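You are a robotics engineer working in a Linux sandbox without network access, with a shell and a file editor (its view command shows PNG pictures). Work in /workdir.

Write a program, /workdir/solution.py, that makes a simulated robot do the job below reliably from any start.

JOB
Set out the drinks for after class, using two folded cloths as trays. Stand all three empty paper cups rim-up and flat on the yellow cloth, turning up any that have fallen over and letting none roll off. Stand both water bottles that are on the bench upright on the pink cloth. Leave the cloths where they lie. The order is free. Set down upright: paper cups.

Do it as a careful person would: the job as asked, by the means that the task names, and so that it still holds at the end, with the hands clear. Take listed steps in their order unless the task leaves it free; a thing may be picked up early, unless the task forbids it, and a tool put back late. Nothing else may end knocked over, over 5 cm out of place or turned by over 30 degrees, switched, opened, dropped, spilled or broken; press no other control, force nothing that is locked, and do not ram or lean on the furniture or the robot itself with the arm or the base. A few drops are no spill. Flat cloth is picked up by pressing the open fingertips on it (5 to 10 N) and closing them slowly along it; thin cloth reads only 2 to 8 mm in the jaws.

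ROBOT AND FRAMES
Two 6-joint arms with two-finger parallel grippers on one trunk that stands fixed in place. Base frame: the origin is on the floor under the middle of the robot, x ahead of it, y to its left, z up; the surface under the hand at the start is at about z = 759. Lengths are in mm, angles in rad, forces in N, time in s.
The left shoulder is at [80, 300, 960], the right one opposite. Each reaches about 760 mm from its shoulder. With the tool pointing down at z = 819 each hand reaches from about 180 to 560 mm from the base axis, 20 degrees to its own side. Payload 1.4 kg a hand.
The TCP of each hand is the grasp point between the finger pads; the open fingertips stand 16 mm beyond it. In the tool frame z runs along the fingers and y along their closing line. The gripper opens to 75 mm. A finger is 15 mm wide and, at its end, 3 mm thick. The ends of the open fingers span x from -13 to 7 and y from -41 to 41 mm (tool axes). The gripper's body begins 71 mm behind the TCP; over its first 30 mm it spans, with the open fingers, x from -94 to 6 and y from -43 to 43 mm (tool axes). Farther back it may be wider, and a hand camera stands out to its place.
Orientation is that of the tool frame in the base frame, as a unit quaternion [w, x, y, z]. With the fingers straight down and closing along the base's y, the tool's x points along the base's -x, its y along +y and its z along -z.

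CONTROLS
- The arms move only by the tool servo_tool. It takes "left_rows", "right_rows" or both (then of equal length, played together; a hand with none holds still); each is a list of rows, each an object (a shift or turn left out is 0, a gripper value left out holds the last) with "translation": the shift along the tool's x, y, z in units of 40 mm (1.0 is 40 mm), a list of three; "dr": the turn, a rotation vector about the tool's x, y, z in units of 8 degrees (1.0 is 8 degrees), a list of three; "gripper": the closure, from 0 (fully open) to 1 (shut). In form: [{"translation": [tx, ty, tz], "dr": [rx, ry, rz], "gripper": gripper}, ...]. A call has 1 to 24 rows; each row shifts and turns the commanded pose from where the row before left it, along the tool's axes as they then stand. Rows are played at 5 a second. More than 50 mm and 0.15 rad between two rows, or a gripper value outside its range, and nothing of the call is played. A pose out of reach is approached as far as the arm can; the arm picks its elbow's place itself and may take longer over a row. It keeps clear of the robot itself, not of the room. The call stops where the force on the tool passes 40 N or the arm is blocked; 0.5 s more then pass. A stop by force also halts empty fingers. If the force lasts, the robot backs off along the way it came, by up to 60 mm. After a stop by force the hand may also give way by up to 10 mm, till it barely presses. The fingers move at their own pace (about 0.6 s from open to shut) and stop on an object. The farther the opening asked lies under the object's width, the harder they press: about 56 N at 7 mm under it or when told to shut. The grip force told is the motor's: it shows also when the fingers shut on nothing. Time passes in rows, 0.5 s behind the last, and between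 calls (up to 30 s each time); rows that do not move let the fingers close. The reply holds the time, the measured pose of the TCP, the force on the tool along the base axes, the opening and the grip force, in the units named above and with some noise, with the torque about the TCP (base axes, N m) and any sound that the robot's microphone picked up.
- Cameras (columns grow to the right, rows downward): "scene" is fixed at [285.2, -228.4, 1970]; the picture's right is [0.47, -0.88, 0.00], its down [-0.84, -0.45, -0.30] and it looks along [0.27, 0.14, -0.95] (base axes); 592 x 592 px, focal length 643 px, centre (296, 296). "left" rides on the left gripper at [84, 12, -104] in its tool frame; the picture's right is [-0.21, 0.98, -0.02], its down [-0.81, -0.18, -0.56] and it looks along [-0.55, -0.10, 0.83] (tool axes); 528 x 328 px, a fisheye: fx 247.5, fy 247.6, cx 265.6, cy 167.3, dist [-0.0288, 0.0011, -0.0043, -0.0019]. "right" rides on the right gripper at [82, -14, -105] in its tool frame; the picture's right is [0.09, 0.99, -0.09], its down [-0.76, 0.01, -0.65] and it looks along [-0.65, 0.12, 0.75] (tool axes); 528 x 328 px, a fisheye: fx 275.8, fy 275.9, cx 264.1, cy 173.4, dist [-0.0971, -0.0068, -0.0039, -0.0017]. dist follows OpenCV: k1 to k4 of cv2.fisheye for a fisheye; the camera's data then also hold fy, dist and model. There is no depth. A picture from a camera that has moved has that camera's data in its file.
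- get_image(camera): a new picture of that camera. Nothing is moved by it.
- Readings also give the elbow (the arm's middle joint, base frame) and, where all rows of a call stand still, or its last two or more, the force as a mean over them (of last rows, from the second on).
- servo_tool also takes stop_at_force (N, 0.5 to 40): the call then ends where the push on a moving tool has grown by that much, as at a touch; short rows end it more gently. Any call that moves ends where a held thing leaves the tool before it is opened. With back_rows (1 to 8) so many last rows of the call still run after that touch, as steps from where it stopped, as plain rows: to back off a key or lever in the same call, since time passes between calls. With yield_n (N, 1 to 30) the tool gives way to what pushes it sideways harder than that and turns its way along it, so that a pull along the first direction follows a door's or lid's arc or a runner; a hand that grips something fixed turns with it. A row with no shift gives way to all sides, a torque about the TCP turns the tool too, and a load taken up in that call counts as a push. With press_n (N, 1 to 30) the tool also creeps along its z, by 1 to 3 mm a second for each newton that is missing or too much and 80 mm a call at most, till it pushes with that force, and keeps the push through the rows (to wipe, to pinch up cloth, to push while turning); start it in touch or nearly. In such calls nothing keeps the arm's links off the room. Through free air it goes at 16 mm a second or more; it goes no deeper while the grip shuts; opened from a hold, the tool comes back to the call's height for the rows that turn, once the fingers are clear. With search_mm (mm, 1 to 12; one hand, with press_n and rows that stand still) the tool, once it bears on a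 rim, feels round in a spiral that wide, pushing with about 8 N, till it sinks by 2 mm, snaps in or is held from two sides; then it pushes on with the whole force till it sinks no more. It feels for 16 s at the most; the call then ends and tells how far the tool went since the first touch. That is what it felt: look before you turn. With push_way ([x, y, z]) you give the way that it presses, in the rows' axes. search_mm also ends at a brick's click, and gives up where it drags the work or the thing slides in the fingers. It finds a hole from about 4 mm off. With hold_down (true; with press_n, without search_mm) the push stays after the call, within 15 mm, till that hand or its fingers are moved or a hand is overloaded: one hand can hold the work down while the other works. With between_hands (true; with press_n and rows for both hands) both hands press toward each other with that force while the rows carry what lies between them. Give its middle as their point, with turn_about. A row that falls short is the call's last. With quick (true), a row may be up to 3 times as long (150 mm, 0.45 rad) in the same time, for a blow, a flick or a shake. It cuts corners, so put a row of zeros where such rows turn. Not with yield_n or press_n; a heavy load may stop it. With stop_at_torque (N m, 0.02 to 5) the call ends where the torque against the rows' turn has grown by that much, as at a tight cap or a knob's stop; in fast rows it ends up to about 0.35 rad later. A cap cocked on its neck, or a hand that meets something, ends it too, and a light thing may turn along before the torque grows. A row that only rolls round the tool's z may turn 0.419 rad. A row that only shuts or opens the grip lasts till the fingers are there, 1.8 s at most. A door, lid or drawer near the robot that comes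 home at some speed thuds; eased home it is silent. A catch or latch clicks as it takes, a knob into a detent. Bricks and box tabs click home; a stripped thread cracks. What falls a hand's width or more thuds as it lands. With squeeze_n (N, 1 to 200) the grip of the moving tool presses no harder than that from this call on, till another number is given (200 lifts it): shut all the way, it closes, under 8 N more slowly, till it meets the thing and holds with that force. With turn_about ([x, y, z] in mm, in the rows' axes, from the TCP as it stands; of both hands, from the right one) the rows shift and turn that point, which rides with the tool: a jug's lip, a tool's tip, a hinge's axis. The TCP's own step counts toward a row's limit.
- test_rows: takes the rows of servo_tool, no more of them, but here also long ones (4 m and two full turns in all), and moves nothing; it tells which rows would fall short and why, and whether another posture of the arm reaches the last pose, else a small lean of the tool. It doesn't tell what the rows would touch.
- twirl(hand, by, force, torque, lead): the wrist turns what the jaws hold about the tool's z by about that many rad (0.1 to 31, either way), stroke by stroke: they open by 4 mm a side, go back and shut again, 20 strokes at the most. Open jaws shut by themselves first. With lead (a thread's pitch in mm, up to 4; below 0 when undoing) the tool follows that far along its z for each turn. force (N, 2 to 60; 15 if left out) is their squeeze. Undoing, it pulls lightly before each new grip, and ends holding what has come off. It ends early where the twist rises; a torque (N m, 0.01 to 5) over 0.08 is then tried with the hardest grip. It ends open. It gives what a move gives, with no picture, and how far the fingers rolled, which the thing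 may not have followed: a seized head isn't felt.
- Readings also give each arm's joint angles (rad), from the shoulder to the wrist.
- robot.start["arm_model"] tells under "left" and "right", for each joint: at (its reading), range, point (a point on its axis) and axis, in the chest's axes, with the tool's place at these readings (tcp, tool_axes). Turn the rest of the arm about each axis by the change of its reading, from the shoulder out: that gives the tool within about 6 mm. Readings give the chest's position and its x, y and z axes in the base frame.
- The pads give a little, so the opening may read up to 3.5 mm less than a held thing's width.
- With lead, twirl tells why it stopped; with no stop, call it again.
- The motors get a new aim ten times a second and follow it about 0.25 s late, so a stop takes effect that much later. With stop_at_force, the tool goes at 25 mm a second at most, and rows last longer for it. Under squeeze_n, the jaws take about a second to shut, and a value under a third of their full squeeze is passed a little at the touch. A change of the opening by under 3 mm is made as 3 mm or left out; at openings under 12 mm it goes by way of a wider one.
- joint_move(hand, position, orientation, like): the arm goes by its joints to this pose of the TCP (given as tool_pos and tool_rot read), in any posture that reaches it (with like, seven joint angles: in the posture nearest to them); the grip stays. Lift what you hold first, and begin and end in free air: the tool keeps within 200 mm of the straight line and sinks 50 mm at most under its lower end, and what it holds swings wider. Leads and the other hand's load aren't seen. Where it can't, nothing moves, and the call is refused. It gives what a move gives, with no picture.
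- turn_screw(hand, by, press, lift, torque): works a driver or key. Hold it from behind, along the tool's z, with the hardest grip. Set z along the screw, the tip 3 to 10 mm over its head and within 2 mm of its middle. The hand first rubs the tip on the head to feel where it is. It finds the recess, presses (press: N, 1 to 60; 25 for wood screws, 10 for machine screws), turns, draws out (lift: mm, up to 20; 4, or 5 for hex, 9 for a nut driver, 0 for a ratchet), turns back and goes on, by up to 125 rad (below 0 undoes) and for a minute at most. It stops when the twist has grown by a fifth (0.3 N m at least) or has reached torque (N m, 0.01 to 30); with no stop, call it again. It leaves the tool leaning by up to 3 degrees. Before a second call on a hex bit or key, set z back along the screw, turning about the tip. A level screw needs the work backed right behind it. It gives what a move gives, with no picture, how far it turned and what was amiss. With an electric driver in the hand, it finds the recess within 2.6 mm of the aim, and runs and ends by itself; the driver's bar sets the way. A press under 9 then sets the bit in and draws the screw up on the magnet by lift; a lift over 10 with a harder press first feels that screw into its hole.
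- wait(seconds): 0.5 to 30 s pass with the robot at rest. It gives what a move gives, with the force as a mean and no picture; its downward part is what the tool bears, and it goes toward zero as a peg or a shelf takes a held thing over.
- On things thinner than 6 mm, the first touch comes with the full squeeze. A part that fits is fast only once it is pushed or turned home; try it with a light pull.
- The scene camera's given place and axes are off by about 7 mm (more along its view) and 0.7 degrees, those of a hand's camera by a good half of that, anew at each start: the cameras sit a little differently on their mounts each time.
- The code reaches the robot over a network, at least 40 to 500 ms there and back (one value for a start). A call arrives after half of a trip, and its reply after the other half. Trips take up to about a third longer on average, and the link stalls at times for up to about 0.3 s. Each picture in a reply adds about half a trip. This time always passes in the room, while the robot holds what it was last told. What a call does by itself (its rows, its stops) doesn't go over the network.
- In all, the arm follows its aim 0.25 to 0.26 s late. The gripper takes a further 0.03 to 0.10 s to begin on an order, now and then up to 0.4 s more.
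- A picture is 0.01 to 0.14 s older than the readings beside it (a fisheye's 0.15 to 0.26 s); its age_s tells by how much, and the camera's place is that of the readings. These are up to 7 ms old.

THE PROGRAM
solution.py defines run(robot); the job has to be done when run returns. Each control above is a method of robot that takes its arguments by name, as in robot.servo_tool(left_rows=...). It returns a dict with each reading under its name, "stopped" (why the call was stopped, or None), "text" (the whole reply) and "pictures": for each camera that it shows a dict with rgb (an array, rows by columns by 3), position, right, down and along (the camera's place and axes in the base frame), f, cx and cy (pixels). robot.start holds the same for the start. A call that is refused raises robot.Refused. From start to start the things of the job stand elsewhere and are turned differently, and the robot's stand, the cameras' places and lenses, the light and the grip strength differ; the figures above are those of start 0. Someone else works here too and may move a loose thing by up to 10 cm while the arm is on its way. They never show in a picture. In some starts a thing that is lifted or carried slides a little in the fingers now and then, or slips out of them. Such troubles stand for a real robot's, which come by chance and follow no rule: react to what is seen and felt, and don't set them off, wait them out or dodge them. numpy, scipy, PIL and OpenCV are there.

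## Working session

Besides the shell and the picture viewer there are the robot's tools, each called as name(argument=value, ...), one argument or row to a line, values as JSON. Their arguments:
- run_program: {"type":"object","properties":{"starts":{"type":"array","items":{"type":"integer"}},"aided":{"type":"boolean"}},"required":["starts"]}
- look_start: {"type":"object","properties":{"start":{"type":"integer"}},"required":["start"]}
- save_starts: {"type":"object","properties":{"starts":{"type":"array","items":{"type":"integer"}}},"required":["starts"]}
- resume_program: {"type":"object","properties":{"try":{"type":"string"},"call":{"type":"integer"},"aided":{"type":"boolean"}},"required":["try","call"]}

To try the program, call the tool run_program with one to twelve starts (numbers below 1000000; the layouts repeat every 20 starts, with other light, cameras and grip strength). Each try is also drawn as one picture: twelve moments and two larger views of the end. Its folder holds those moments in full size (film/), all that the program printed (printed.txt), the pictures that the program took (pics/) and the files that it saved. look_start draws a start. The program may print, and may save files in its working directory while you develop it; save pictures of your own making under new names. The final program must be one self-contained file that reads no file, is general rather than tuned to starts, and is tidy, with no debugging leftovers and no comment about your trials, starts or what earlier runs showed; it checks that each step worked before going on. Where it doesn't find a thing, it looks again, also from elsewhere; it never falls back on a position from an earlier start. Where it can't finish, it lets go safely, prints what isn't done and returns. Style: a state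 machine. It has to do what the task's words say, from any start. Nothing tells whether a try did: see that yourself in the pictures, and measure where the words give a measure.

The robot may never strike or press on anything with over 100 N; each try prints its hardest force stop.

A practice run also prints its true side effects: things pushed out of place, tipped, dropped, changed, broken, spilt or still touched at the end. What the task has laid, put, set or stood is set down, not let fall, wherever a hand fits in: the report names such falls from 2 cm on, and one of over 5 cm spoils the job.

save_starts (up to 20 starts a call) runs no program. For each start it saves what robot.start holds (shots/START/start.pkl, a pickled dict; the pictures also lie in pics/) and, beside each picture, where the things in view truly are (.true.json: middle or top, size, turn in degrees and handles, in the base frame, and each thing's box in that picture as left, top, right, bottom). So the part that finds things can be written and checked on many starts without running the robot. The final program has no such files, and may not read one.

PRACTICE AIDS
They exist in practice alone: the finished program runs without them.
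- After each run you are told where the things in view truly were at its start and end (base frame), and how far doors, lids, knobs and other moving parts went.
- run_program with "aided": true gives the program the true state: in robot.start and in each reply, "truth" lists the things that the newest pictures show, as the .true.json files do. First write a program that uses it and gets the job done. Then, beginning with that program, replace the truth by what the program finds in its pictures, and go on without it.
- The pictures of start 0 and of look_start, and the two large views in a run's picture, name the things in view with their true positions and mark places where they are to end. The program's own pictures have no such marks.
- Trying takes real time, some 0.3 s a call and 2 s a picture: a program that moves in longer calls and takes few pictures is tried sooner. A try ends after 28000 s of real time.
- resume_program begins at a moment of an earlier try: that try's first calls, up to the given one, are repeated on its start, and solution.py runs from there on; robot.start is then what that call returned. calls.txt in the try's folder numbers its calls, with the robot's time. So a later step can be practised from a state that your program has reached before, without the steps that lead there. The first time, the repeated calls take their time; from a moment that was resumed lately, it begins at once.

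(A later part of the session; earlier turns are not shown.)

run_program(
  starts=[9,18,2,8,11,5,16,17,19,0,1,13],
  aided=true,
)

```text
start 9: the program ran to its end; ended at 322 s after 180 calls; force stops 0; side effects: water/cap is still touched; picture: runs/015_start9/film.png
truly, at the start (base frame, mm): paper cup middle [566.0, 345.0, 791.0], turned 54.0 degrees; folded cleaning cloth middle [345.0, 411.0, 763.0]; paper cup middle [743.0, -114.0, 792.0], turned -168.0 degrees; paper cup middle [672.0, 120.0, 810.0], turned -128.0 degrees; water bottle middle [651.0, 309.0, 860.0], turned 16.0 degrees; folded cleaning cloth middle [392.0, 94.0, 763.0]; water bottle middle [670.0, -20.0, 860.0], turned -7.0 degrees; chalk block middle [591.0, -309.0, 796.0], turned -42.0 degrees; sponge middle [674.0, -506.0, 770.0]; lid middle [670.0, -20.0, 963.0], turned -7.0 degrees; plate post middle [591.0, 810.0, 838.0], turned -132.0 degrees
truly, at the end (base frame, mm): paper cup middle [407.0, 379.0, 826.0], turned -65.0 degrees; folded cleaning cloth middle [345.0, 411.0, 762.0]; paper cup middle [743.0, -114.0, 792.0], turned -168.0 degrees; paper cup middle [371.0, 479.0, 825.0], turned -83.0 degrees; water bottle middle [651.0, 309.0, 860.0], turned 16.0 degrees; folded cleaning cloth middle [392.0, 94.0, 763.0]; water bottle middle [387.0, 39.0, 899.0], turned 56.0 degrees; lid middle [387.0, 36.0, 1002.0], turned 56.0 degrees; lid middle [651.0, 309.0, 963.0], turned 16.0 degrees; chalk block middle [591.0, -309.0, 796.0], turned -42.0 degrees
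truly, parts that move: silver collar handle turns from 0 (shut) to 42 (open) degrees: -0 at the start, -0 to -0 on the way, -0 at the end; silver collar handle turns from 0 (shut) to 42 (open) degrees: -0 at the start, -0 to -0 on the way, -0 at the end; silver collar handle turns from 0 (shut) to 42 (open) degrees: -0 at the start, -0 to -0 on the way, -0 at the end; silver collar handle turns from 0 (shut) to 42 (open) degrees: 0 at the start, 0 to 0 on the way, 0 at the end; cream box front latch turns from 0 (shut) to 100 (open) degrees: 30 at the start, 30 to 30 on the way, 30 at the end; silver collar handle turns from 0 (shut) to 42 (open) degrees: -0 at the start, -0 to -0 on the way, -0 at the end; grey lid handle slides from 0 (shut) to 12 (open) mm: -0 at the start, -0 to -0 on the way, -0 at the end; silver collar handle turns from 0 (shut) to 42 (open) degrees: -0 at the start, -0 to -0 on the way, -0 at the end
Traceback (most recent call last):
  File "solution.py", line 2254, in run
    try: job.run()
         ~~~~~~~^^
  File "solution.py", line 1798, in run
    state = state()
  File "solution.py", line 1913, in carry
    if not self.check_hold():
           ~~~~~~~~~~~~~~~^^
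  File "solution.py", line 2097, in check_hold
    seen = self.find_again(thing, views, slid)
  File "solution.py", line 2042, in find_again
    rough, _ = max((guess.fitted(views, others, slack=NEAR) for guess in guesses),
               ~~~^^^^^^^^^^^^^^^^^^^^^^^^^^^^^^^^^^^^^^^^^^^^^^^^^^^^^^^^^^^^^^^^
  File "solution.py", line 2042, in <genexpr>
    rough, _ = max((guess.fitted(views, others, slack=NEAR) for guess in guesses),
                    ~~~~~~~~~~~~^^^^^^^^^^^^^^^^^^^^^^^^^^^
  File "solution.py", line 970, in fitted
    found = [varied(x).find_edges(view, reach, others) for view in views]
             ~~~~~~~~~~~~~~~~~~~~^^^^^^^^^^^^^^^^^^^^^
  File "solution.py", line 916, in find_edges
    marks, outs, tangents, outward, kinds = self.outline(view)
    ^^^^^^^^^^^^^^^^^^^^^^^^^^^^^^^^^^^^^
ValueError: not enough values to unpack (expected 5, got 0)
transfers 3 surveys 1 stops 0 real 444 cpu 56

start 18: the program ran to its end; ended at 749 s after 470 calls; force stops 0; side effects: none; picture: runs/015_start18/film.png
truly, at the start (base frame, mm): paper cup middle [817.0, 92.0, 799.0], turned -71.0 degrees; folded cleaning cloth middle [562.0, 232.0, 771.0]; paper cup middle [453.0, -370.0, 799.0], turned -46.0 degrees; paper cup middle [613.0, -186.0, 821.0], turned 67.0 degrees; water bottle middle [731.0, 53.0, 868.0], turned -109.0 degrees; folded cleaning cloth middle [378.0, -39.0, 771.0]; water bottle middle [553.0, -256.0, 868.0], turned -34.0 degrees; chalk block middle [340.0, -355.0, 804.0], turned -22.0 degrees; lid middle [553.0, -256.0, 971.0], turned -34.0 degrees; storage box middle [656.0, -432.0, 840.0], turned 72.0 degrees; cream box front latch middle [704.0, -283.0, 913.0], turned to 30.0 degrees (shut 0.0, open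 100.0); grey lid handle middle [382.0, -628.0, 778.0], slid to -0.0 (shut 0.0, open 12.0); box lid middle [382.0, -628.0, 772.0], turned -80.0 degrees; cream box rear latch middle [606.0, -589.0, 903.0], turned to 80.0 degrees (shut 0.0, open 100.0); silver collar handle middle [754.0, -196.0, 773.0], turned to -0.0 degrees (shut 0.0, open 42.0); spring collar middle [747.0, -175.0, 770.0], turned 143.0 degrees
truly, at the end (base frame, mm): paper cup middle [530.0, 172.0, 837.0], turned -12.0 degrees; folded cleaning cloth middle [562.0, 232.0, 769.0]; paper cup middle [505.0, 274.0, 837.0], turned 133.0 degrees; paper cup middle [607.0, 250.0, 836.0], turned 151.0 degrees; water bottle middle [358.0, 6.0, 880.0], turned -174.0 degrees; folded cleaning cloth middle [378.0, -39.0, 769.0]; water bottle middle [396.0, -90.0, 876.0], turned 39.0 degrees; chalk block middle [340.0, -355.0, 804.0], turned -22.0 degrees; lid middle [398.0, -92.0, 979.0], turned 39.0 degrees; cream box rear latch middle [606.0, -589.0, 903.0], turned to 80.0 degrees (shut 0.0, open 100.0); grey lid handle middle [382.0, -628.0, 778.0], slid to -0.0 (shut 0.0, open 12.0); box lid middle [382.0, -628.0, 772.0], turned -80.0 degrees; storage box middle [656.0, -432.0, 840.0], turned 72.0 degrees; cream box front latch middle [704.0, -283.0, 913.0], turned to 30.0 degrees (shut 0.0, open 100.0); lid middle [355.0, 5.0, 984.0], turned -174.0 degrees; sponge middle [126.0, -560.0, 777.0]
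truly, parts that move: cream box front latch turns from 0 (shut) to 100 (open) degrees: 30 at the start, 30 to 30 on the way, 30 at the end; grey lid handle slides from 0 (shut) to 12 (open) mm: -0 at the start, -0 to -0 on the way, -0 at the end; cream box rear latch turns from 0 (shut) to 100 (open) degrees: 80 at the start, 80 to 80 on the way, 80 at the end; silver collar handle turns from 0 (shut) to 42 (open) degrees: -0 at the start, -0 to -0 on the way, -0 at the end; silver collar handle turns from 0 (shut) to 42 (open) degrees: -0 at the start, -0 to -0 on the way, -0 at the end; silver collar handle turns from 0 (shut) to 42 (open) degrees: -0 at the start, -0 to -0 on the way, -0 at the end; silver collar handle turns from 0 (shut) to 42 (open) degrees: -0.1 at the start, -0.1 to -0.1 on the way, -0.1 at the end; silver collar handle turns from 0 (shut) to 42 (open) degrees: 0 at the start, 0 to 0 on the way, 0 at the end
Done: 3 of 3 cups stand on the yellow cloth.
Done: 2 of 2 bottles stand on the pink cloth.
END [('b', 1.6, 13), ('c', 0.3, 3), ('c', 1.5, 2), ('b', 1.6, 9), ('c', 2.3, 4)]
transfers 8 surveys 2 stops 0 real 951 cpu 105

start 2: the program ran to its end; ended at 1187 s after 686 calls; force stops 0; side effects: none; picture: runs/015_start2/film.png
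truly, at the start (base frame, mm): paper cup middle [675.0, 181.0, 793.0], turned 8.0 degrees; folded cleaning cloth middle [438.0, 408.0, 765.0]; paper cup middle [614.0, -279.0, 793.0], turned 48.0 degrees; paper cup middle [602.0, -5.0, 813.0], turned -2.0 degrees; water bottle middle [562.0, 224.0, 862.0], turned 84.0 degrees; folded cleaning cloth middle [444.0, 2.0, 765.0]; water bottle middle [504.0, -176.0, 862.0], turned 46.0 degrees; chalk block middle [479.0, -420.0, 786.0], turned 5.0 degrees; lid middle [504.0, -176.0, 966.0], turned 46.0 degrees; lid middle [562.0, 224.0, 966.0], turned 84.0 degrees; cream box front latch middle [755.0, -149.0, 908.0], turned to 30.0 degrees (shut 0.0, open 100.0); grey lid handle middle [761.0, -483.0, 773.0], slid to -0.0 (shut 0.0, open 12.0); box lid middle [761.0, -483.0, 767.0], turned -40.0 degrees; silver collar handle middle [801.0, 167.0, 779.0], turned to -0.0 degrees (shut 0.0, open 42.0); spring collar middle [799.0, 188.0, 773.0], turned 132.0 degrees; sponge middle [579.0, -696.0, 772.0]
truly, at the end (base frame, mm): paper cup middle [506.0, 393.0, 829.0], turned 36.0 degrees; folded cleaning cloth middle [438.0, 408.0, 764.0]; paper cup middle [398.0, 379.0, 830.0], turned 176.0 degrees; paper cup middle [441.0, 478.0, 827.0], turned 31.0 degrees; water bottle middle [398.0, 23.0, 873.0], turned 4.0 degrees; folded cleaning cloth middle [444.0, 1.0, 764.0]; water bottle middle [491.0, -20.0, 871.0], turned 70.0 degrees; chalk block middle [479.0, -420.0, 786.0], turned 5.0 degrees; lid middle [399.0, 29.0, 977.0], turned 4.0 degrees; lid middle [493.0, -20.0, 974.0], turned 70.0 degrees
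truly, parts that move: cream box front latch turns from 0 (shut) to 100 (open) degrees: 30 at the start, 30 to 30 on the way, 30 at the end; grey lid handle slides from 0 (shut) to 12 (open) mm: -0 at the start, -0 to -0 on the way, -0 at the end; silver collar handle turns from 0 (shut) to 42 (open) degrees: -0 at the start, -0 to -0 on the way, -0 at the end; silver collar handle turns from 0 (shut) to 42 (open) degrees: -0 at the start, -0 to -0 on the way, -0 at the end; silver collar handle turns from 0 (shut) to 42 (open) degrees: -0 at the start, -0 to -0 on the way, -0 at the end; silver collar handle turns from 0 (shut) to 42 (open) degrees: -0 at the start, -0 to -0 on the way, -0 at the end; silver collar handle turns from 0 (shut) to 42 (open) degrees: 0 at the start, 0 to 0 on the way, 0 at the end
Done: 3 of 3 cups stand on the yellow cloth.
Done: 2 of 2 bottles stand on the pink cloth.
END [('c', 0.6, 2), ('b', 1.0, 14), ('b', 2.9, 13), ('c', 0.2, 0), ('c', 1.0, 4)]
transfers 10 surveys 5 stops 0 real 1332 cpu 129

start 8: the program ran to its end; ended at 723 s after 431 calls; force stops 0; side effects: none; picture: runs/015_start8/film.png
truly, at the start (base frame, mm): paper cup middle [625.0, 137.0, 794.0], turned -115.0 degrees; folded cleaning cloth middle [396.0, -7.0, 768.0]; paper cup middle [776.0, -117.0, 794.0], turned -30.0 degrees; paper cup middle [742.0, -32.0, 818.0], turned 66.0 degrees; water bottle middle [726.0, 112.0, 865.0], turned -4.0 degrees; folded cleaning cloth middle [527.0, 341.0, 768.0]; water bottle middle [729.0, -231.0, 865.0], turned 100.0 degrees; chalk block middle [610.0, -365.0, 801.0], turned -10.0 degrees; lid middle [729.0, -231.0, 968.0], turned 100.0 degrees; lid middle [726.0, 112.0, 968.0], turned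 -4.0 degrees
truly, at the end (base frame, mm): paper cup middle [441.0, 10.0, 833.0], turned 15.0 degrees; folded cleaning cloth middle [397.0, -7.0, 767.0]; paper cup middle [341.0, 32.0, 832.0], turned -128.0 degrees; paper cup middle [368.0, -69.0, 834.0], turned 119.0 degrees; water bottle middle [533.0, 290.0, 876.0], turned 15.0 degrees; folded cleaning cloth middle [528.0, 341.0, 767.0]; water bottle middle [522.0, 392.0, 873.0], turned -139.0 degrees; lid middle [525.0, 393.0, 977.0], turned -139.0 degrees; lid middle [530.0, 289.0, 980.0], turned 15.0 degrees; chalk block middle [610.0, -365.0, 801.0], turned -10.0 degrees
truly, parts that move: silver collar handle turns from 0 (shut) to 42 (open) degrees: -0 at the start, -0 to -0 on the way, -0 at the end; cream box front latch turns from 0 (shut) to 100 (open) degrees: 30 at the start, 30 to 30 on the way, 30 at the end; silver collar handle turns from 0 (shut) to 42 (open) degrees: -0 at the start, -0 to -0 on the way, -0 at the end; silver collar handle turns from 0 (shut) to 42 (open) degrees: -0 at the start, -0 to -0 on the way, -0 at the end; silver collar handle turns from 0 (shut) to 42 (open) degrees: 0 at the start, 0 to 0 on the way, 0 at the end; silver collar handle turns from 0 (shut) to 42 (open) degrees: -0 at the start, -0 to -0 on the way, -0 at the end; grey lid handle slides from 0 (shut) to 12 (open) mm: -0 at the start, -0 to -0 on the way, -0 at the end
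Done: 3 of 3 cups stand on the yellow cloth.
Done: 2 of 2 bottles stand on the pink cloth.
END [('c', 0.8, 5), ('b', 1.8, 10), ('b', 1.8, 13), ('c', 2.3, 5), ('c', 2.2, 6)]
transfers 7 surveys 2 stops 0 real 934 cpu 102

start 11: the program ran to its end; ended at 848 s after 513 calls; force stops 0; side effects: water tipped; picture: runs/015_start11/film.png
truly, at the start (base frame, mm): paper cup middle [620.0, 285.0, 789.0], turned -16.0 degrees; folded cleaning cloth middle [463.0, 407.0, 760.0]; paper cup middle [438.0, -82.0, 789.0], turned -82.0 degrees; paper cup middle [626.0, 36.0, 806.0], turned 87.0 degrees; water bottle middle [670.0, 133.0, 857.0], turned -73.0 degrees; folded cleaning cloth middle [439.0, 78.0, 760.0]; water bottle middle [527.0, -71.0, 857.0], turned -65.0 degrees; lid middle [527.0, -71.0, 961.0], turned -65.0 degrees; chalk block middle [673.0, -239.0, 771.0], turned -19.0 degrees; lid middle [670.0, 133.0, 961.0], turned -73.0 degrees; silver collar handle middle [829.0, 305.0, 773.0], turned to -0.0 degrees (shut 0.0, open 42.0); spring collar middle [822.0, 325.0, 768.0], turned 145.0 degrees; sponge middle [766.0, -535.0, 767.0]
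truly, at the end (base frame, mm): paper cup middle [482.0, 473.0, 821.0], turned -83.0 degrees; folded cleaning cloth middle [463.0, 408.0, 759.0]; paper cup middle [422.0, 382.0, 820.0], turned -116.0 degrees; paper cup middle [531.0, 379.0, 819.0], turned 147.0 degrees; water bottle middle [410.0, 117.0, 869.0], turned -91.0 degrees; folded cleaning cloth middle [439.0, 78.0, 759.0]; lid middle [409.0, 113.0, 972.0], turned -91.0 degrees
truly, parts that move: silver collar handle turns from 0 (shut) to 42 (open) degrees: -0 at the start, -0 to -0 on the way, -0 at the end; silver collar handle turns from 0 (shut) to 42 (open) degrees: -0 at the start, -0 to -0 on the way, -0 at the end; silver collar handle turns from 0 (shut) to 42 (open) degrees: -0 at the start, -0 to -0 on the way, -0 at the end; cream box front latch turns from 0 (shut) to 100 (open) degrees: 30 at the start, 30 to 30 on the way, 30 at the end; silver collar handle turns from 0 (shut) to 42 (open) degrees: -0 at the start, -0 to -0 on the way, -0 at the end; silver collar handle turns from 0 (shut) to 42 (open) degrees: 0 at the start, 0 to 0 on the way, 0 at the end
Done: 3 of 3 cups stand on the yellow cloth.
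NOT done: 1 of 2 bottles stand on the pink cloth.
END [('b', 2.2, 8), ('c', 0.5, 1), ('c', 1.5, -2), ('c', 1.4, 5), ('b', 147.6, -105)]
transfers 6 surveys 3 stops 0 real 1119 cpu 89

start 5: the program ran to its end; ended at 178 s after 101 calls; force stops 0; side effects: water/cap is still touched; picture: runs/015_start5/film.png
truly, at the start (base frame, mm): paper cup middle [696.0, -5.0, 790.0], turned -9.0 degrees; folded cleaning cloth middle [335.0, -134.0, 763.0]; paper cup middle [454.0, -131.0, 806.0], turned -129.0 degrees; paper cup middle [639.0, -152.0, 806.0], turned -147.0 degrees; water bottle middle [588.0, 17.0, 860.0], turned -73.0 degrees; folded cleaning cloth middle [407.0, 342.0, 763.0]; water bottle middle [501.0, -204.0, 860.0], turned -126.0 degrees; lid middle [501.0, -204.0, 963.0], turned -126.0 degrees; chalk block middle [548.0, -444.0, 796.0], turned -9.0 degrees; lid middle [588.0, 17.0, 963.0], turned -73.0 degrees; cream box front latch middle [803.0, -257.0, 905.0], turned to 30.0 degrees (shut 0.0, open 100.0); sponge middle [537.0, -685.0, 769.0]; silver collar handle middle [781.0, 144.0, 776.0], turned to -0.0 degrees (shut 0.0, open 42.0); spring collar middle [778.0, 165.0, 770.0], turned 137.0 degrees
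truly, at the end (base frame, mm): paper cup middle [696.0, -5.0, 790.0], turned -9.0 degrees; folded cleaning cloth middle [335.0, -134.0, 763.0]; paper cup middle [454.0, -131.0, 806.0], turned -129.0 degrees; paper cup middle [639.0, -152.0, 806.0], turned -147.0 degrees; water bottle middle [458.0, 358.0, 907.0], turned -33.0 degrees; folded cleaning cloth middle [407.0, 342.0, 763.0]; water bottle middle [501.0, -204.0, 860.0], turned -126.0 degrees; lid middle [457.0, 358.0, 1011.0], turned -33.0 degrees; lid middle [501.0, -204.0, 963.0], turned -126.0 degrees; chalk block middle [548.0, -444.0, 796.0], turned -9.0 degrees; plate post middle [667.0, 669.0, 838.0], turned -91.0 degrees
truly, parts that move: cream box front latch turns from 0 (shut) to 100 (open) degrees: 30 at the start, 30 to 30 on the way, 30 at the end; silver collar handle turns from 0 (shut) to 42 (open) degrees: -0 at the start, -0 to -0 on the way, -0 at the end; silver collar handle turns from 0 (shut) to 42 (open) degrees: -0 at the start, -0 to -0 on the way, -0 at the end; silver collar handle turns from 0 (shut) to 42 (open) degrees: -0 at the start, -0 to -0 on the way, -0 at the end; silver collar handle turns from 0 (shut) to 42 (open) degrees: -0 at the start, -0 to -0 on the way, -0 at the end; silver collar handle turns from 0 (shut) to 42 (open) degrees: 0 at the start, 0 to 0 on the way, 0 at the end; grey lid handle slides from 0 (shut) to 12 (open) mm: -0 at the start, -0 to -0 on the way, -0 at the end
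Traceback (most recent call last):
  File "solution.py", line 2254, in run
    try: job.run()
         ~~~~~~~^^
  File "solution.py", line 1798, in run
    state = state()
  File "solution.py", line 1913, in carry
    if not self.check_hold():
           ~~~~~~~~~~~~~~~^^
  File "solution.py", line 2097, in check_hold
    seen = self.find_again(thing, views, slid)
  File "solution.py", line 2042, in find_again
    rough, _ = max((guess.fitted(views, others, slack=NEAR) for guess in guesses),
               ~~~^^^^^^^^^^^^^^^^^^^^^^^^^^^^^^^^^^^^^^^^^^^^^^^^^^^^^^^^^^^^^^^^
  File "solution.py", line 2042, in <genexpr>
    rough, _ = max((guess.fitted(views, others, slack=NEAR) for guess in guesses),
                    ~~~~~~~~~~~~^^^^^^^^^^^^^^^^^^^^^^^^^^^
  File "solution.py", line 970, in fitted
    found = [varied(x).find_edges(view, reach, others) for view in views]
             ~~~~~~~~~~~~~~~~~~~~^^^^^^^^^^^^^^^^^^^^^
  File "solution.py", line 916, in find_edges
    marks, outs, tangents, outward, kinds = self.outline(view)
    ^^^^^^^^^^^^^^^^^^^^^^^^^^^^^^^^^^^^^
ValueError: not enough values to unpack (expected 5, got 0)
transfers 1 surveys 1 stops 0 real 233 cpu 29

start 16: the program ran to its end; ended at 332 s after 220 calls; force stops 0; side effects: water/cap is still touched; picture: runs/015_start16/film.png
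truly, at the start (base frame, mm): paper cup middle [550.0, 122.0, 802.0], turned -13.0 degrees; folded cleaning cloth middle [409.0, -89.0, 772.0]; paper cup middle [697.0, -377.0, 802.0], turned -108.0 degrees; paper cup middle [623.0, -37.0, 817.0], turned -52.0 degrees; water bottle middle [639.0, 140.0, 869.0], turned -11.0 degrees; folded cleaning cloth middle [402.0, 215.0, 772.0]; water bottle middle [617.0, -283.0, 869.0], turned 121.0 degrees; lid middle [617.0, -283.0, 973.0], turned 121.0 degrees; chalk block middle [588.0, -494.0, 783.0], turned 16.0 degrees; lid middle [639.0, 140.0, 973.0], turned -11.0 degrees
truly, at the end (base frame, mm): paper cup middle [451.0, -31.0, 833.0], turned 26.0 degrees; folded cleaning cloth middle [409.0, -89.0, 772.0]; paper cup middle [697.0, -377.0, 802.0], turned -108.0 degrees; paper cup middle [348.0, -57.0, 831.0], turned -6.0 degrees; water bottle middle [428.0, 258.0, 882.0], turned -1.0 degrees; folded cleaning cloth middle [402.0, 215.0, 772.0]; water bottle middle [619.0, -284.0, 908.0], turned 121.0 degrees; lid middle [618.0, -283.0, 1011.0], turned 121.0 degrees; lid middle [426.0, 259.0, 985.0], turned -1.0 degrees; cream box front latch middle [860.0, -389.0, 915.0], turned to 30.0 degrees (shut 0.0, open 100.0); chalk block middle [588.0, -494.0, 783.0], turned 16.0 degrees; silver collar handle middle [868.0, -60.0, 775.0], turned to -0.0 degrees (shut 0.0, open 42.0); spring collar middle [847.0, -56.0, 772.0], turned -155.0 degrees; storage box middle [1000.0, -320.0, 842.0], turned -153.0 degrees
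truly, parts that move: silver collar handle turns from 0 (shut) to 42 (open) degrees: -0 at the start, -0 to -0 on the way, -0 at the end; silver collar handle turns from 0 (shut) to 42 (open) degrees: -0 at the start, -0 to -0 on the way, -0 at the end; silver collar handle turns from 0 (shut) to 42 (open) degrees: -0 at the start, -0 to -0 on the way, -0 at the end; silver collar handle turns from 0 (shut) to 42 (open) degrees: -0 at the start, -0 to -0 on the way, -0 at the end; cream box front latch turns from 0 (shut) to 100 (open) degrees: 30 at the start, 30 to 30 on the way, 30 at the end; silver collar handle turns from 0 (shut) to 42 (open) degrees: 0 at the start, 0 to 0 on the way, 0 at the end
Traceback (most recent call last):
  File "solution.py", line 2254, in run
    try: job.run()
         ~~~~~~~^^
  File "solution.py", line 1798, in run
    state = state()
  File "solution.py", line 1897, in lift
    return self.carry if self.check_hold() else self.let_go
                         ~~~~~~~~~~~~~~~^^
  File "solution.py", line 2097, in check_hold
    seen = self.find_again(thing, views, slid)
  File "solution.py", line 2042, in find_again
    rough, _ = max((guess.fitted(views, others, slack=NEAR) for guess in guesses),
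               ~~~^^^^^^^^^^^^^^^^^^^^^^^^^^^^^^^^^^^^^^^^^^^^^^^^^^^^^^^^^^^^^^^^
  File "solution.py", line 2042, in <genexpr>
    rough, _ = max((guess.fitted(views, others, slack=NEAR) for guess in guesses),
                    ~~~~~~~~~~~~^^^^^^^^^^^^^^^^^^^^^^^^^^^
  File "solution.py", line 970, in fitted
    found = [varied(x).find_edges(view, reach, others) for view in views]
             ~~~~~~~~~~~~~~~~~~~~^^^^^^^^^^^^^^^^^^^^^
  File "solution.py", line 916, in find_edges
    marks, outs, tangents, outward, kinds = self.outline(view)
    ^^^^^^^^^^^^^^^^^^^^^^^^^^^^^^^^^^^^^
ValueError: not enough values to unpack (expected 5, got 0)
transfers 4 surveys 1 stops 0 real 485 cpu 65

start 17: the program ran to its end; ended at 587 s after 384 calls; force stops 0; side effects: none; picture: runs/015_start17/film.png
truly, at the start (base frame, mm): paper cup middle [544.0, 397.0, 797.0], turned 81.0 degrees; folded cleaning cloth middle [370.0, 24.0, 767.0]; paper cup middle [546.0, -72.0, 797.0], turned -158.0 degrees; paper cup middle [658.0, 22.0, 814.0], turned 60.0 degrees; water bottle middle [628.0, 337.0, 864.0], turned 43.0 degrees; folded cleaning cloth middle [327.0, 419.0, 767.0]; water bottle middle [517.0, -167.0, 864.0], turned 180.0 degrees; lid middle [517.0, -167.0, 967.0], turned 180.0 degrees; chalk block middle [642.0, -232.0, 777.0], turned 31.0 degrees; plate post middle [575.0, 775.0, 842.0], turned -67.0 degrees; sponge middle [653.0, -579.0, 774.0]; cream box front latch middle [777.0, -189.0, 910.0], turned to 30.0 degrees (shut 0.0, open 100.0); lid middle [628.0, 337.0, 967.0], turned 43.0 degrees
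truly, at the end (base frame, mm): paper cup middle [430.0, -14.0, 828.0], turned 128.0 degrees; folded cleaning cloth middle [370.0, 23.0, 765.0]; paper cup middle [402.0, 93.0, 827.0], turned 121.0 degrees; paper cup middle [320.0, 18.0, 829.0], turned 8.0 degrees; water bottle middle [349.0, 466.0, 875.0], turned 73.0 degrees; folded cleaning cloth middle [327.0, 419.0, 765.0]; water bottle middle [310.0, 371.0, 872.0], turned -103.0 degrees; lid middle [347.0, 467.0, 979.0], turned 73.0 degrees; lid middle [310.0, 369.0, 976.0], turned -103.0 degrees
truly, parts that move: cream box front latch turns from 0 (shut) to 100 (open) degrees: 30 at the start, 30 to 30 on the way, 30 at the end; silver collar handle turns from 0 (shut) to 42 (open) degrees: -0 at the start, -0 to -0 on the way, -0 at the end; silver collar handle turns from 0 (shut) to 42 (open) degrees: -0 at the start, -0 to -0 on the way, -0 at the end; silver collar handle turns from 0 (shut) to 42 (open) degrees: 0 at the start, 0 to 0 on the way, 0 at the end; silver collar handle turns from 0 (shut) to 42 (open) degrees: -0 at the start, -0 to -0 on the way, -0 at the end; silver collar handle turns from 0 (shut) to 42 (open) degrees: -0 at the start, -0 to -0 on the way, -0 at the end
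Done: 3 of 3 cups stand on the yellow cloth.
Done: 2 of 2 bottles stand on the pink cloth.
END [('c', 0.4, 1), ('c', 1.7, -6), ('c', 1.7, -2), ('b', 1.2, 12), ('b', 1.6, 12)]
transfers 6 surveys 2 stops 0 real 722 cpu 55

start 19: the program ran to its end; ended at 770 s after 455 calls; force stops 0; side effects: none; picture: runs/015_start19/film.png
truly, at the start (base frame, mm): 
truly, at the end (base frame, mm): 
truly, parts that move: silver collar handle turns from 0 (shut) to 42 (open) degrees: -0 at the start, -0 to -0 on the way, -0 at the end; silver collar handle turns from 0 (shut) to 42 (open) degrees: -0 at the start, -0 to -0 on the way, -0 at the end; silver collar handle turns from 0 (shut) to 42 (open) degrees: 0 at the start, 0 to 0 on the way, 0 at the end; cream box front latch turns from 0 (shut) to 100 (open) degrees: 30 at the start, 30 to 30 on the way, 30 at the end; silver collar handle turns from 0 (shut) to 42 (open) degrees: -0 at the start, -0 to -0 on the way, -0 at the end; silver collar handle turns from 0 (shut) to 42 (open) degrees: -0 at the start, -0 to -0 on the way, -0 at the end; silver collar handle turns from 0 (shut) to 42 (open) degrees: -0 at the start, -0 to -0 on the way, -0 at the end
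Done: 3 of 3 cups stand on the yellow cloth.
Done: 2 of 2 bottles stand on the pink cloth.
END [('b', 1.3, 8), ('b', 2.2, 17), ('c', 1.9, -2), ('c', 0.5, 0), ('c', 1.7, -2)]
transfers 6 surveys 3 stops 0 real 876 cpu 61

start 0: the program ran to its end; ended at 355 s after 218 calls; force stops 0; side effects: water tipped; water/cap is still touched; picture: runs/015_start0/film.png
truly, at the start (base frame, mm): paper cup middle [582.0, -20.0, 816.0], turned 87.0 degrees; folded cleaning cloth middle [460.0, 22.0, 768.0]; paper cup middle [634.0, -396.0, 798.0], turned 18.0 degrees; paper cup middle [653.0, -93.0, 813.0], turned 178.0 degrees; water bottle middle [601.0, 50.0, 865.0], turned 80.0 degrees; folded cleaning cloth middle [520.0, 257.0, 768.0]; water bottle middle [650.0, -276.0, 865.0], turned 143.0 degrees; chalk block middle [556.0, -451.0, 778.0], turned -48.0 degrees; lid middle [650.0, -276.0, 968.0], turned 143.0 degrees; lid middle [601.0, 50.0, 968.0], turned 80.0 degrees; silver collar handle middle [787.0, 176.0, 781.0], turned to -0.0 degrees (shut 0.0, open 42.0); spring collar middle [783.0, 197.0, 776.0], turned 139.0 degrees
truly, at the end (base frame, mm): paper cup middle [410.0, 17.0, 828.0], turned 72.0 degrees; folded cleaning cloth middle [460.0, 22.0, 768.0]; paper cup middle [634.0, -396.0, 798.0], turned 18.0 degrees; paper cup middle [653.0, -93.0, 813.0], turned 178.0 degrees; water bottle middle [762.0, 341.0, 790.0], turned -25.0 degrees; folded cleaning cloth middle [520.0, 257.0, 767.0]; water bottle middle [477.0, 132.0, 979.0], turned -133.0 degrees; lid middle [488.0, 135.0, 1082.0], turned -133.0 degrees; silver collar handle middle [787.0, 176.0, 781.0], turned to -0.0 degrees (shut 0.0, open 42.0); spring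 collar middle [783.0, 197.0, 776.0], turned 139.0 degrees; silver collar handle middle [797.0, 26.0, 771.0], turned to -0.0 degrees (shut 0.0, open 42.0); spring collar middle [779.0, 38.0, 768.0], turned -177.0 degrees
truly, parts that move: silver collar handle turns from 0 (shut) to 42 (open) degrees: -0 at the start, -0 to -0 on the way, -0 at the end; silver collar handle turns from 0 (shut) to 42 (open) degrees: -0 at the start, -0 to -0 on the way, -0 at the end; silver collar handle turns from 0 (shut) to 42 (open) degrees: -0 at the start, -0 to -0 on the way, 0 at the end; silver collar handle turns from 0 (shut) to 42 (open) degrees: 0 at the start, 0 to 0 on the way, 0 at the end; silver collar handle turns from 0 (shut) to 42 (open) degrees: -0 at the start, -0 to -0 on the way, -0 at the end; cream box front latch turns from 0 (shut) to 100 (open) degrees: 30 at the start, 30 to 30 on the way, 30 at the end; grey lid handle slides from 0 (shut) to 12 (open) mm: -0 at the start, -0 to -0 on the way, -0 at the end
A move was stopped: stopped in row 2 (right hand): the arm was blocked; the commanded pose is now the measured one
A move was stopped: stopped in row 2 (right hand): the arm was blocked; the commanded pose is now the measured one
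A move was stopped: out of reach
A move was stopped: out of reach
Traceback (most recent call last):
  File "solution.py", line 2254, in run
    try: job.run()
         ~~~~~~~^^
  File "solution.py", line 1798, in run
    state = state()
  File "solution.py", line 1984, in recover
    if self.held and self.check_hold():
                     ~~~~~~~~~~~~~~~^^
  File "solution.py", line 2097, in check_hold
    seen = self.find_again(thing, views, slid)
  File "solution.py", line 2042, in find_again
    rough, _ = max((guess.fitted(views, others, slack=NEAR) for guess in guesses),
               ~~~^^^^^^^^^^^^^^^^^^^^^^^^^^^^^^^^^^^^^^^^^^^^^^^^^^^^^^^^^^^^^^^^
  File "solution.py", line 2042, in <genexpr>
    rough, _ = max((guess.fitted(views, others, slack=NEAR) for guess in guesses),
                    ~~~~~~~~~~~~^^^^^^^^^^^^^^^^^^^^^^^^^^^
  File "solution.py", line 970, in fitted
    found = [varied(x).find_edges(view, reach, others) for view in views]
             ~~~~~~~~~~~~~~~~~~~~^^^^^^^^^^^^^^^^^^^^^
  File "solution.py", line 916, in find_edges
    marks, outs, tangents, outward, kinds = self.outline(view)
    ^^^^^^^^^^^^^^^^^^^^^^^^^^^^^^^^^^^^^
ValueError: not enough values to unpack (expected 5, got 0)
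transfers 3 surveys 1 stops 4 real 615 cpu 64

start 1: the program ran to its end; ended at 311 s after 215 calls; force stops 0; side effects: water/cap is still touched; picture: runs/015_start1/film.png
truly, at the start (base frame, mm): paper cup middle [545.0, 320.0, 800.0], turned 73.0 degrees; folded cleaning cloth middle [384.0, 350.0, 770.0]; paper cup middle [567.0, -121.0, 800.0], turned 76.0 degrees; paper cup middle [694.0, 39.0, 819.0], turned 77.0 degrees; water bottle middle [627.0, 261.0, 867.0], turned 13.0 degrees; folded cleaning cloth middle [438.0, -28.0, 770.0]; water bottle middle [681.0, -143.0, 867.0], turned -138.0 degrees; chalk block middle [626.0, -353.0, 781.0], turned 0.0 degrees; lid middle [681.0, -143.0, 971.0], turned -138.0 degrees; plate post middle [644.0, 759.0, 846.0], turned -43.0 degrees
truly, at the end (base frame, mm): paper cup middle [337.0, 344.0, 833.0], turned -179.0 degrees; folded cleaning cloth middle [385.0, 350.0, 769.0]; paper cup middle [426.0, 408.0, 834.0], turned -166.0 degrees; paper cup middle [437.0, 301.0, 832.0], turned 145.0 degrees; water bottle middle [627.0, 261.0, 867.0], turned 13.0 degrees; folded cleaning cloth middle [438.0, -28.0, 770.0]; water bottle middle [680.0, -142.0, 892.0], turned -139.0 degrees; lid middle [681.0, -142.0, 995.0], turned -139.0 degrees; cream box front latch middle [880.0, -44.0, 913.0], turned to 30.0 degrees (shut 0.0, open 100.0); chalk block middle [626.0, -353.0, 781.0], turned 0.0 degrees; lid middle [627.0, 261.0, 971.0], turned 13.0 degrees; storage box middle [1018.0, -117.0, 840.0], turned 152.0 degrees; grey lid handle middle [853.0, -407.0, 778.0], slid to -0.0 (shut 0.0, open 12.0); box lid middle [853.0, -407.0, 772.0], turned -4.0 degrees; silver collar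 handle middle [855.0, 128.0, 773.0], turned to -0.0 degrees (shut 0.0, open 42.0); spring collar middle [833.0, 128.0, 770.0], turned -143.0 degrees
truly, parts that move: silver collar handle turns from 0 (shut) to 42 (open) degrees: -0 at the start, -0 to -0 on the way, -0 at the end; silver collar handle turns from 0 (shut) to 42 (open) degrees: -0 at the start, -0 to -0 on the way, -0 at the end; silver collar handle turns from 0 (shut) to 42 (open) degrees: 0 at the start, 0 to 0 on the way, 0 at the end; cream box front latch turns from 0 (shut) to 100 (open) degrees: 30 at the start, 30 to 30 on the way, 30 at the end; silver collar handle turns from 0 (shut) to 42 (open) degrees: -0 at the start, -0 to -0 on the way, -0 at the end; silver collar handle turns from 0 (shut) to 42 (open) degrees: -0 at the start, -0 to -0 on the way, -0 at the end; grey lid handle slides from 0 (shut) to 12 (open) mm: -0 at the start, -0 to -0 on the way, -0 at the end
Traceback (most recent call last):
  File "solution.py", line 2254, in run
    try: job.run()
         ~~~~~~~^^
  File "solution.py", line 1798, in run
    state = state()
  File "solution.py", line 1897, in lift
    return self.carry if self.check_hold() else self.let_go
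                         ~~~~~~~~~~~~~~~^^
  File "solution.py", line 2097, in check_hold
    seen = self.find_again(thing, views, slid)
  File "solution.py", line 2042, in find_again
    rough, _ = max((guess.fitted(views, others, slack=NEAR) for guess in guesses),
               ~~~^^^^^^^^^^^^^^^^^^^^^^^^^^^^^^^^^^^^^^^^^^^^^^^^^^^^^^^^^^^^^^^^
  File "solution.py", line 2042, in <genexpr>
    rough, _ = max((guess.fitted(views, others, slack=NEAR) for guess in guesses),
                    ~~~~~~~~~~~~^^^^^^^^^^^^^^^^^^^^^^^^^^^
  File "solution.py", line 970, in fitted
    found = [varied(x).find_edges(view, reach, others) for view in views]
             ~~~~~~~~~~~~~~~~~~~~^^^^^^^^^^^^^^^^^^^^^
  File "solution.py", line 916, in find_edges
    marks, outs, tangents, outward, kinds = self.outline(view)
    ^^^^^^^^^^^^^^^^^^^^^^^^^^^^^^^^^^^^^
ValueError: not enough values to unpack (expected 5, got 0)
transfers 4 surveys 1 stops 0 real 422 cpu 37

start 13: the program ran to its end; ended at 209 s after 135 calls; force stops 0; side effects: water/cap is still touched; picture: runs/015_start13/film.png
truly, at the start (base frame, mm): paper cup middle [729.0, 231.0, 826.0], turned 174.0 degrees; folded cleaning cloth middle [446.0, 27.0, 779.0]; paper cup middle [458.0, -136.0, 804.0], turned -149.0 degrees; paper cup middle [724.0, 23.0, 825.0], turned -21.0 degrees; water bottle middle [653.0, 250.0, 876.0], turned 167.0 degrees; folded cleaning cloth middle [481.0, 360.0, 779.0]; water bottle middle [503.0, -215.0, 876.0], turned -146.0 degrees; lid middle [503.0, -215.0, 979.0], turned -146.0 degrees; chalk block middle [655.0, -325.0, 789.0], turned -35.0 degrees; lid middle [653.0, 250.0, 979.0], turned 167.0 degrees; sponge middle [618.0, -600.0, 786.0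]
truly, at the end (base frame, mm): paper cup middle [729.0, 231.0, 826.0], turned 174.0 degrees; folded cleaning cloth middle [446.0, 27.0, 779.0]; paper cup middle [444.0, -136.0, 804.0], turned -151.0 degrees; paper cup middle [724.0, 23.0, 825.0], turned -21.0 degrees; water bottle middle [535.0, 366.0, 888.0], turned 177.0 degrees; folded cleaning cloth middle [481.0, 360.0, 778.0]; water bottle middle [504.0, -212.0, 907.0], turned -145.0 degrees; lid middle [504.0, -212.0, 1010.0], turned -145.0 degrees; lid middle [532.0, 365.0, 991.0], turned 177.0 degrees; chalk block middle [655.0, -325.0, 789.0], turned -35.0 degrees; cream box front latch middle [891.0, -313.0, 922.0], turned to 30.0 degrees (shut 0.0, open 100.0)
truly, parts that move: silver collar handle turns from 0 (shut) to 42 (open) degrees: -0 at the start, -0 to -0 on the way, -0 at the end; silver collar handle turns from 0 (shut) to 42 (open) degrees: -0 at the start, -0 to -0 on the way, -0 at the end; silver collar handle turns from 0 (shut) to 42 (open) degrees: -0 at the start, -0 to -0 on the way, -0 at the end; silver collar handle turns from 0 (shut) to 42 (open) degrees: -0 at the start, -0 to -0 on the way, -0 at the end; cream box front latch turns from 0 (shut) to 100 (open) degrees: 30 at the start, 30 to 30 on the way, 30 at the end; grey lid handle slides from 0 (shut) to 12 (open) mm: -0 at the start, -0 to -0 on the way, -0 at the end; silver collar handle turns from 0 (shut) to 42 (open) degrees: 0 at the start, 0 to 0 on the way, 0 at the end
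Traceback (most recent call last):
  File "solution.py", line 2254, in run
    try: job.run()
         ~~~~~~~^^
  File "solution.py", line 1798, in run
    state = state()
  File "solution.py", line 1897, in lift
    return self.carry if self.check_hold() else self.let_go
                         ~~~~~~~~~~~~~~~^^
  File "solution.py", line 2097, in check_hold
    seen = self.find_again(thing, views, slid)
  File "solution.py", line 2042, in find_again
    rough, _ = max((guess.fitted(views, others, slack=NEAR) for guess in guesses),
               ~~~^^^^^^^^^^^^^^^^^^^^^^^^^^^^^^^^^^^^^^^^^^^^^^^^^^^^^^^^^^^^^^^^
  File "solution.py", line 2042, in <genexpr>
    rough, _ = max((guess.fitted(views, others, slack=NEAR) for guess in guesses),
                    ~~~~~~~~~~~~^^^^^^^^^^^^^^^^^^^^^^^^^^^
  File "solution.py", line 970, in fitted
    found = [varied(x).find_edges(view, reach, others) for view in views]
             ~~~~~~~~~~~~~~~~~~~~^^^^^^^^^^^^^^^^^^^^^
  File "solution.py", line 916, in find_edges
    marks, outs, tangents, outward, kinds = self.outline(view)
    ^^^^^^^^^^^^^^^^^^^^^^^^^^^^^^^^^^^^^
ValueError: not enough values to unpack (expected 5, got 0)
transfers 2 surveys 1 stops 0 real 277 cpu 26
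```

```bash
cd /workdir; python3 dev/sum.py 015_start{0,11}
```

```text
## 015_start0
[8] == survey
[117] T bottle left cap [600 49 866] [0. -0. 1.] -> [566 269 878] up
[177] carry cup [3.04 5.71 -3.35] 6.22 tilt 0.41 low -0.06 share 0.88 0.88 like 0.87 carry ERR [-0. -0. -0.] tilt 0 [197] withdraw cup [2.7 5.32 -2.89] 6.39 tilt 0.48 low 0.36 share 0.86 0.86 like 0.82 withdraw ERR [-1. -0.  0.] tilt 0 [197] T cup left rim [581 -20 816] [-0.05 -0.1 0.99] -> [410 18 824 ] up
[215] reach cup [3.13 5.66 -3.21] 6.23 tilt 0.2 low 0.19 share 0.89 0.89 like 0.81 reach ERR [-0. -0. -0.] tilt 0 [220] reach cup [2.94 5.83 -2.92] 6.22 tilt 0.38 low 0.38 share 0.89 0.89 like 0.74 reach ERR [-0.  0.  0.] tilt 0 [220] reach cup [2.94 5.83 -2.92] 6.22 tilt 0.38 low 0.38 share 0.89 0.89 like 0.74 reach ERR [-0.  0.  0.] tilt 0 [258] T bottle right cap [648 -277 866] [-0. -0. 1.] -> [518 198 878] up
[323] reply: stopped in row 2 (right hand): the arm was blocked; the commanded pose is now the measured one ['stopped in row 2 (right hand): the arm was blocked; the comm
[323] == recover
[331] carry bottle [1.48 7.34 0.84] 2.14 tilt 3.39 low 12.79 share 0.78 0.78 like 0 carry ERR [-1.  0.  1.] tilt 7  look 18
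[338] reply: None ['heard: thud']
[343] reply: stopped in row 2 (right hand): the arm was blocked; the commanded pose is now the measured one ['stopped in row 2 (right hand): the arm was blocked; the comm
[343] == recover
[343] recover bottle [-1.74 0.89 -5.82] 1.88 tilt 2.84 low 4.21 share 0.28 0.28 like 0 
[343] NOTE doubt bottle [569.43 266.46 878.08]
[343] NOTE other place [320. 105. 866.44] [0. 0. 1.]
[348] reply: None ['right hand out of reach, approached as far as the arm can: row 8 (row 8: joint 3 at its end (1 is at the shoulder); short by 9.0 mm and 0.07 rad)']
[348] == recover
[348] recover bottle [5.03 -6.52 -11.26] 3.75 tilt 3.88 low -1.7 share 0.23 0.37 like 0 
[348] NOTE doubt bottle [569.43 266.46 878.08]
[353] reply: None ['right hand out of reach, approached as far as the arm can: row 3 (row 3: joint 3 at its end (1 is at the shoulder); short by 5.0 mm and 0.017 rad)']
[353] == recover
[353] Traceback (most recent call last):Traceback (most recent call last):
  File "/workdir/dev/sum.py", line 13, in <module>
    v=np.array(re.search(r'again \w+ \[(.*?)\]',l)[1].split(),float); r=l.split(']')[2].split(); sh=float(r[-3]);
               ~~~~~~~~~~~~~~~~~~~~~~~~~~~~~~~~~~~^^^
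TypeError: 'NoneType' object is not subscriptable
```

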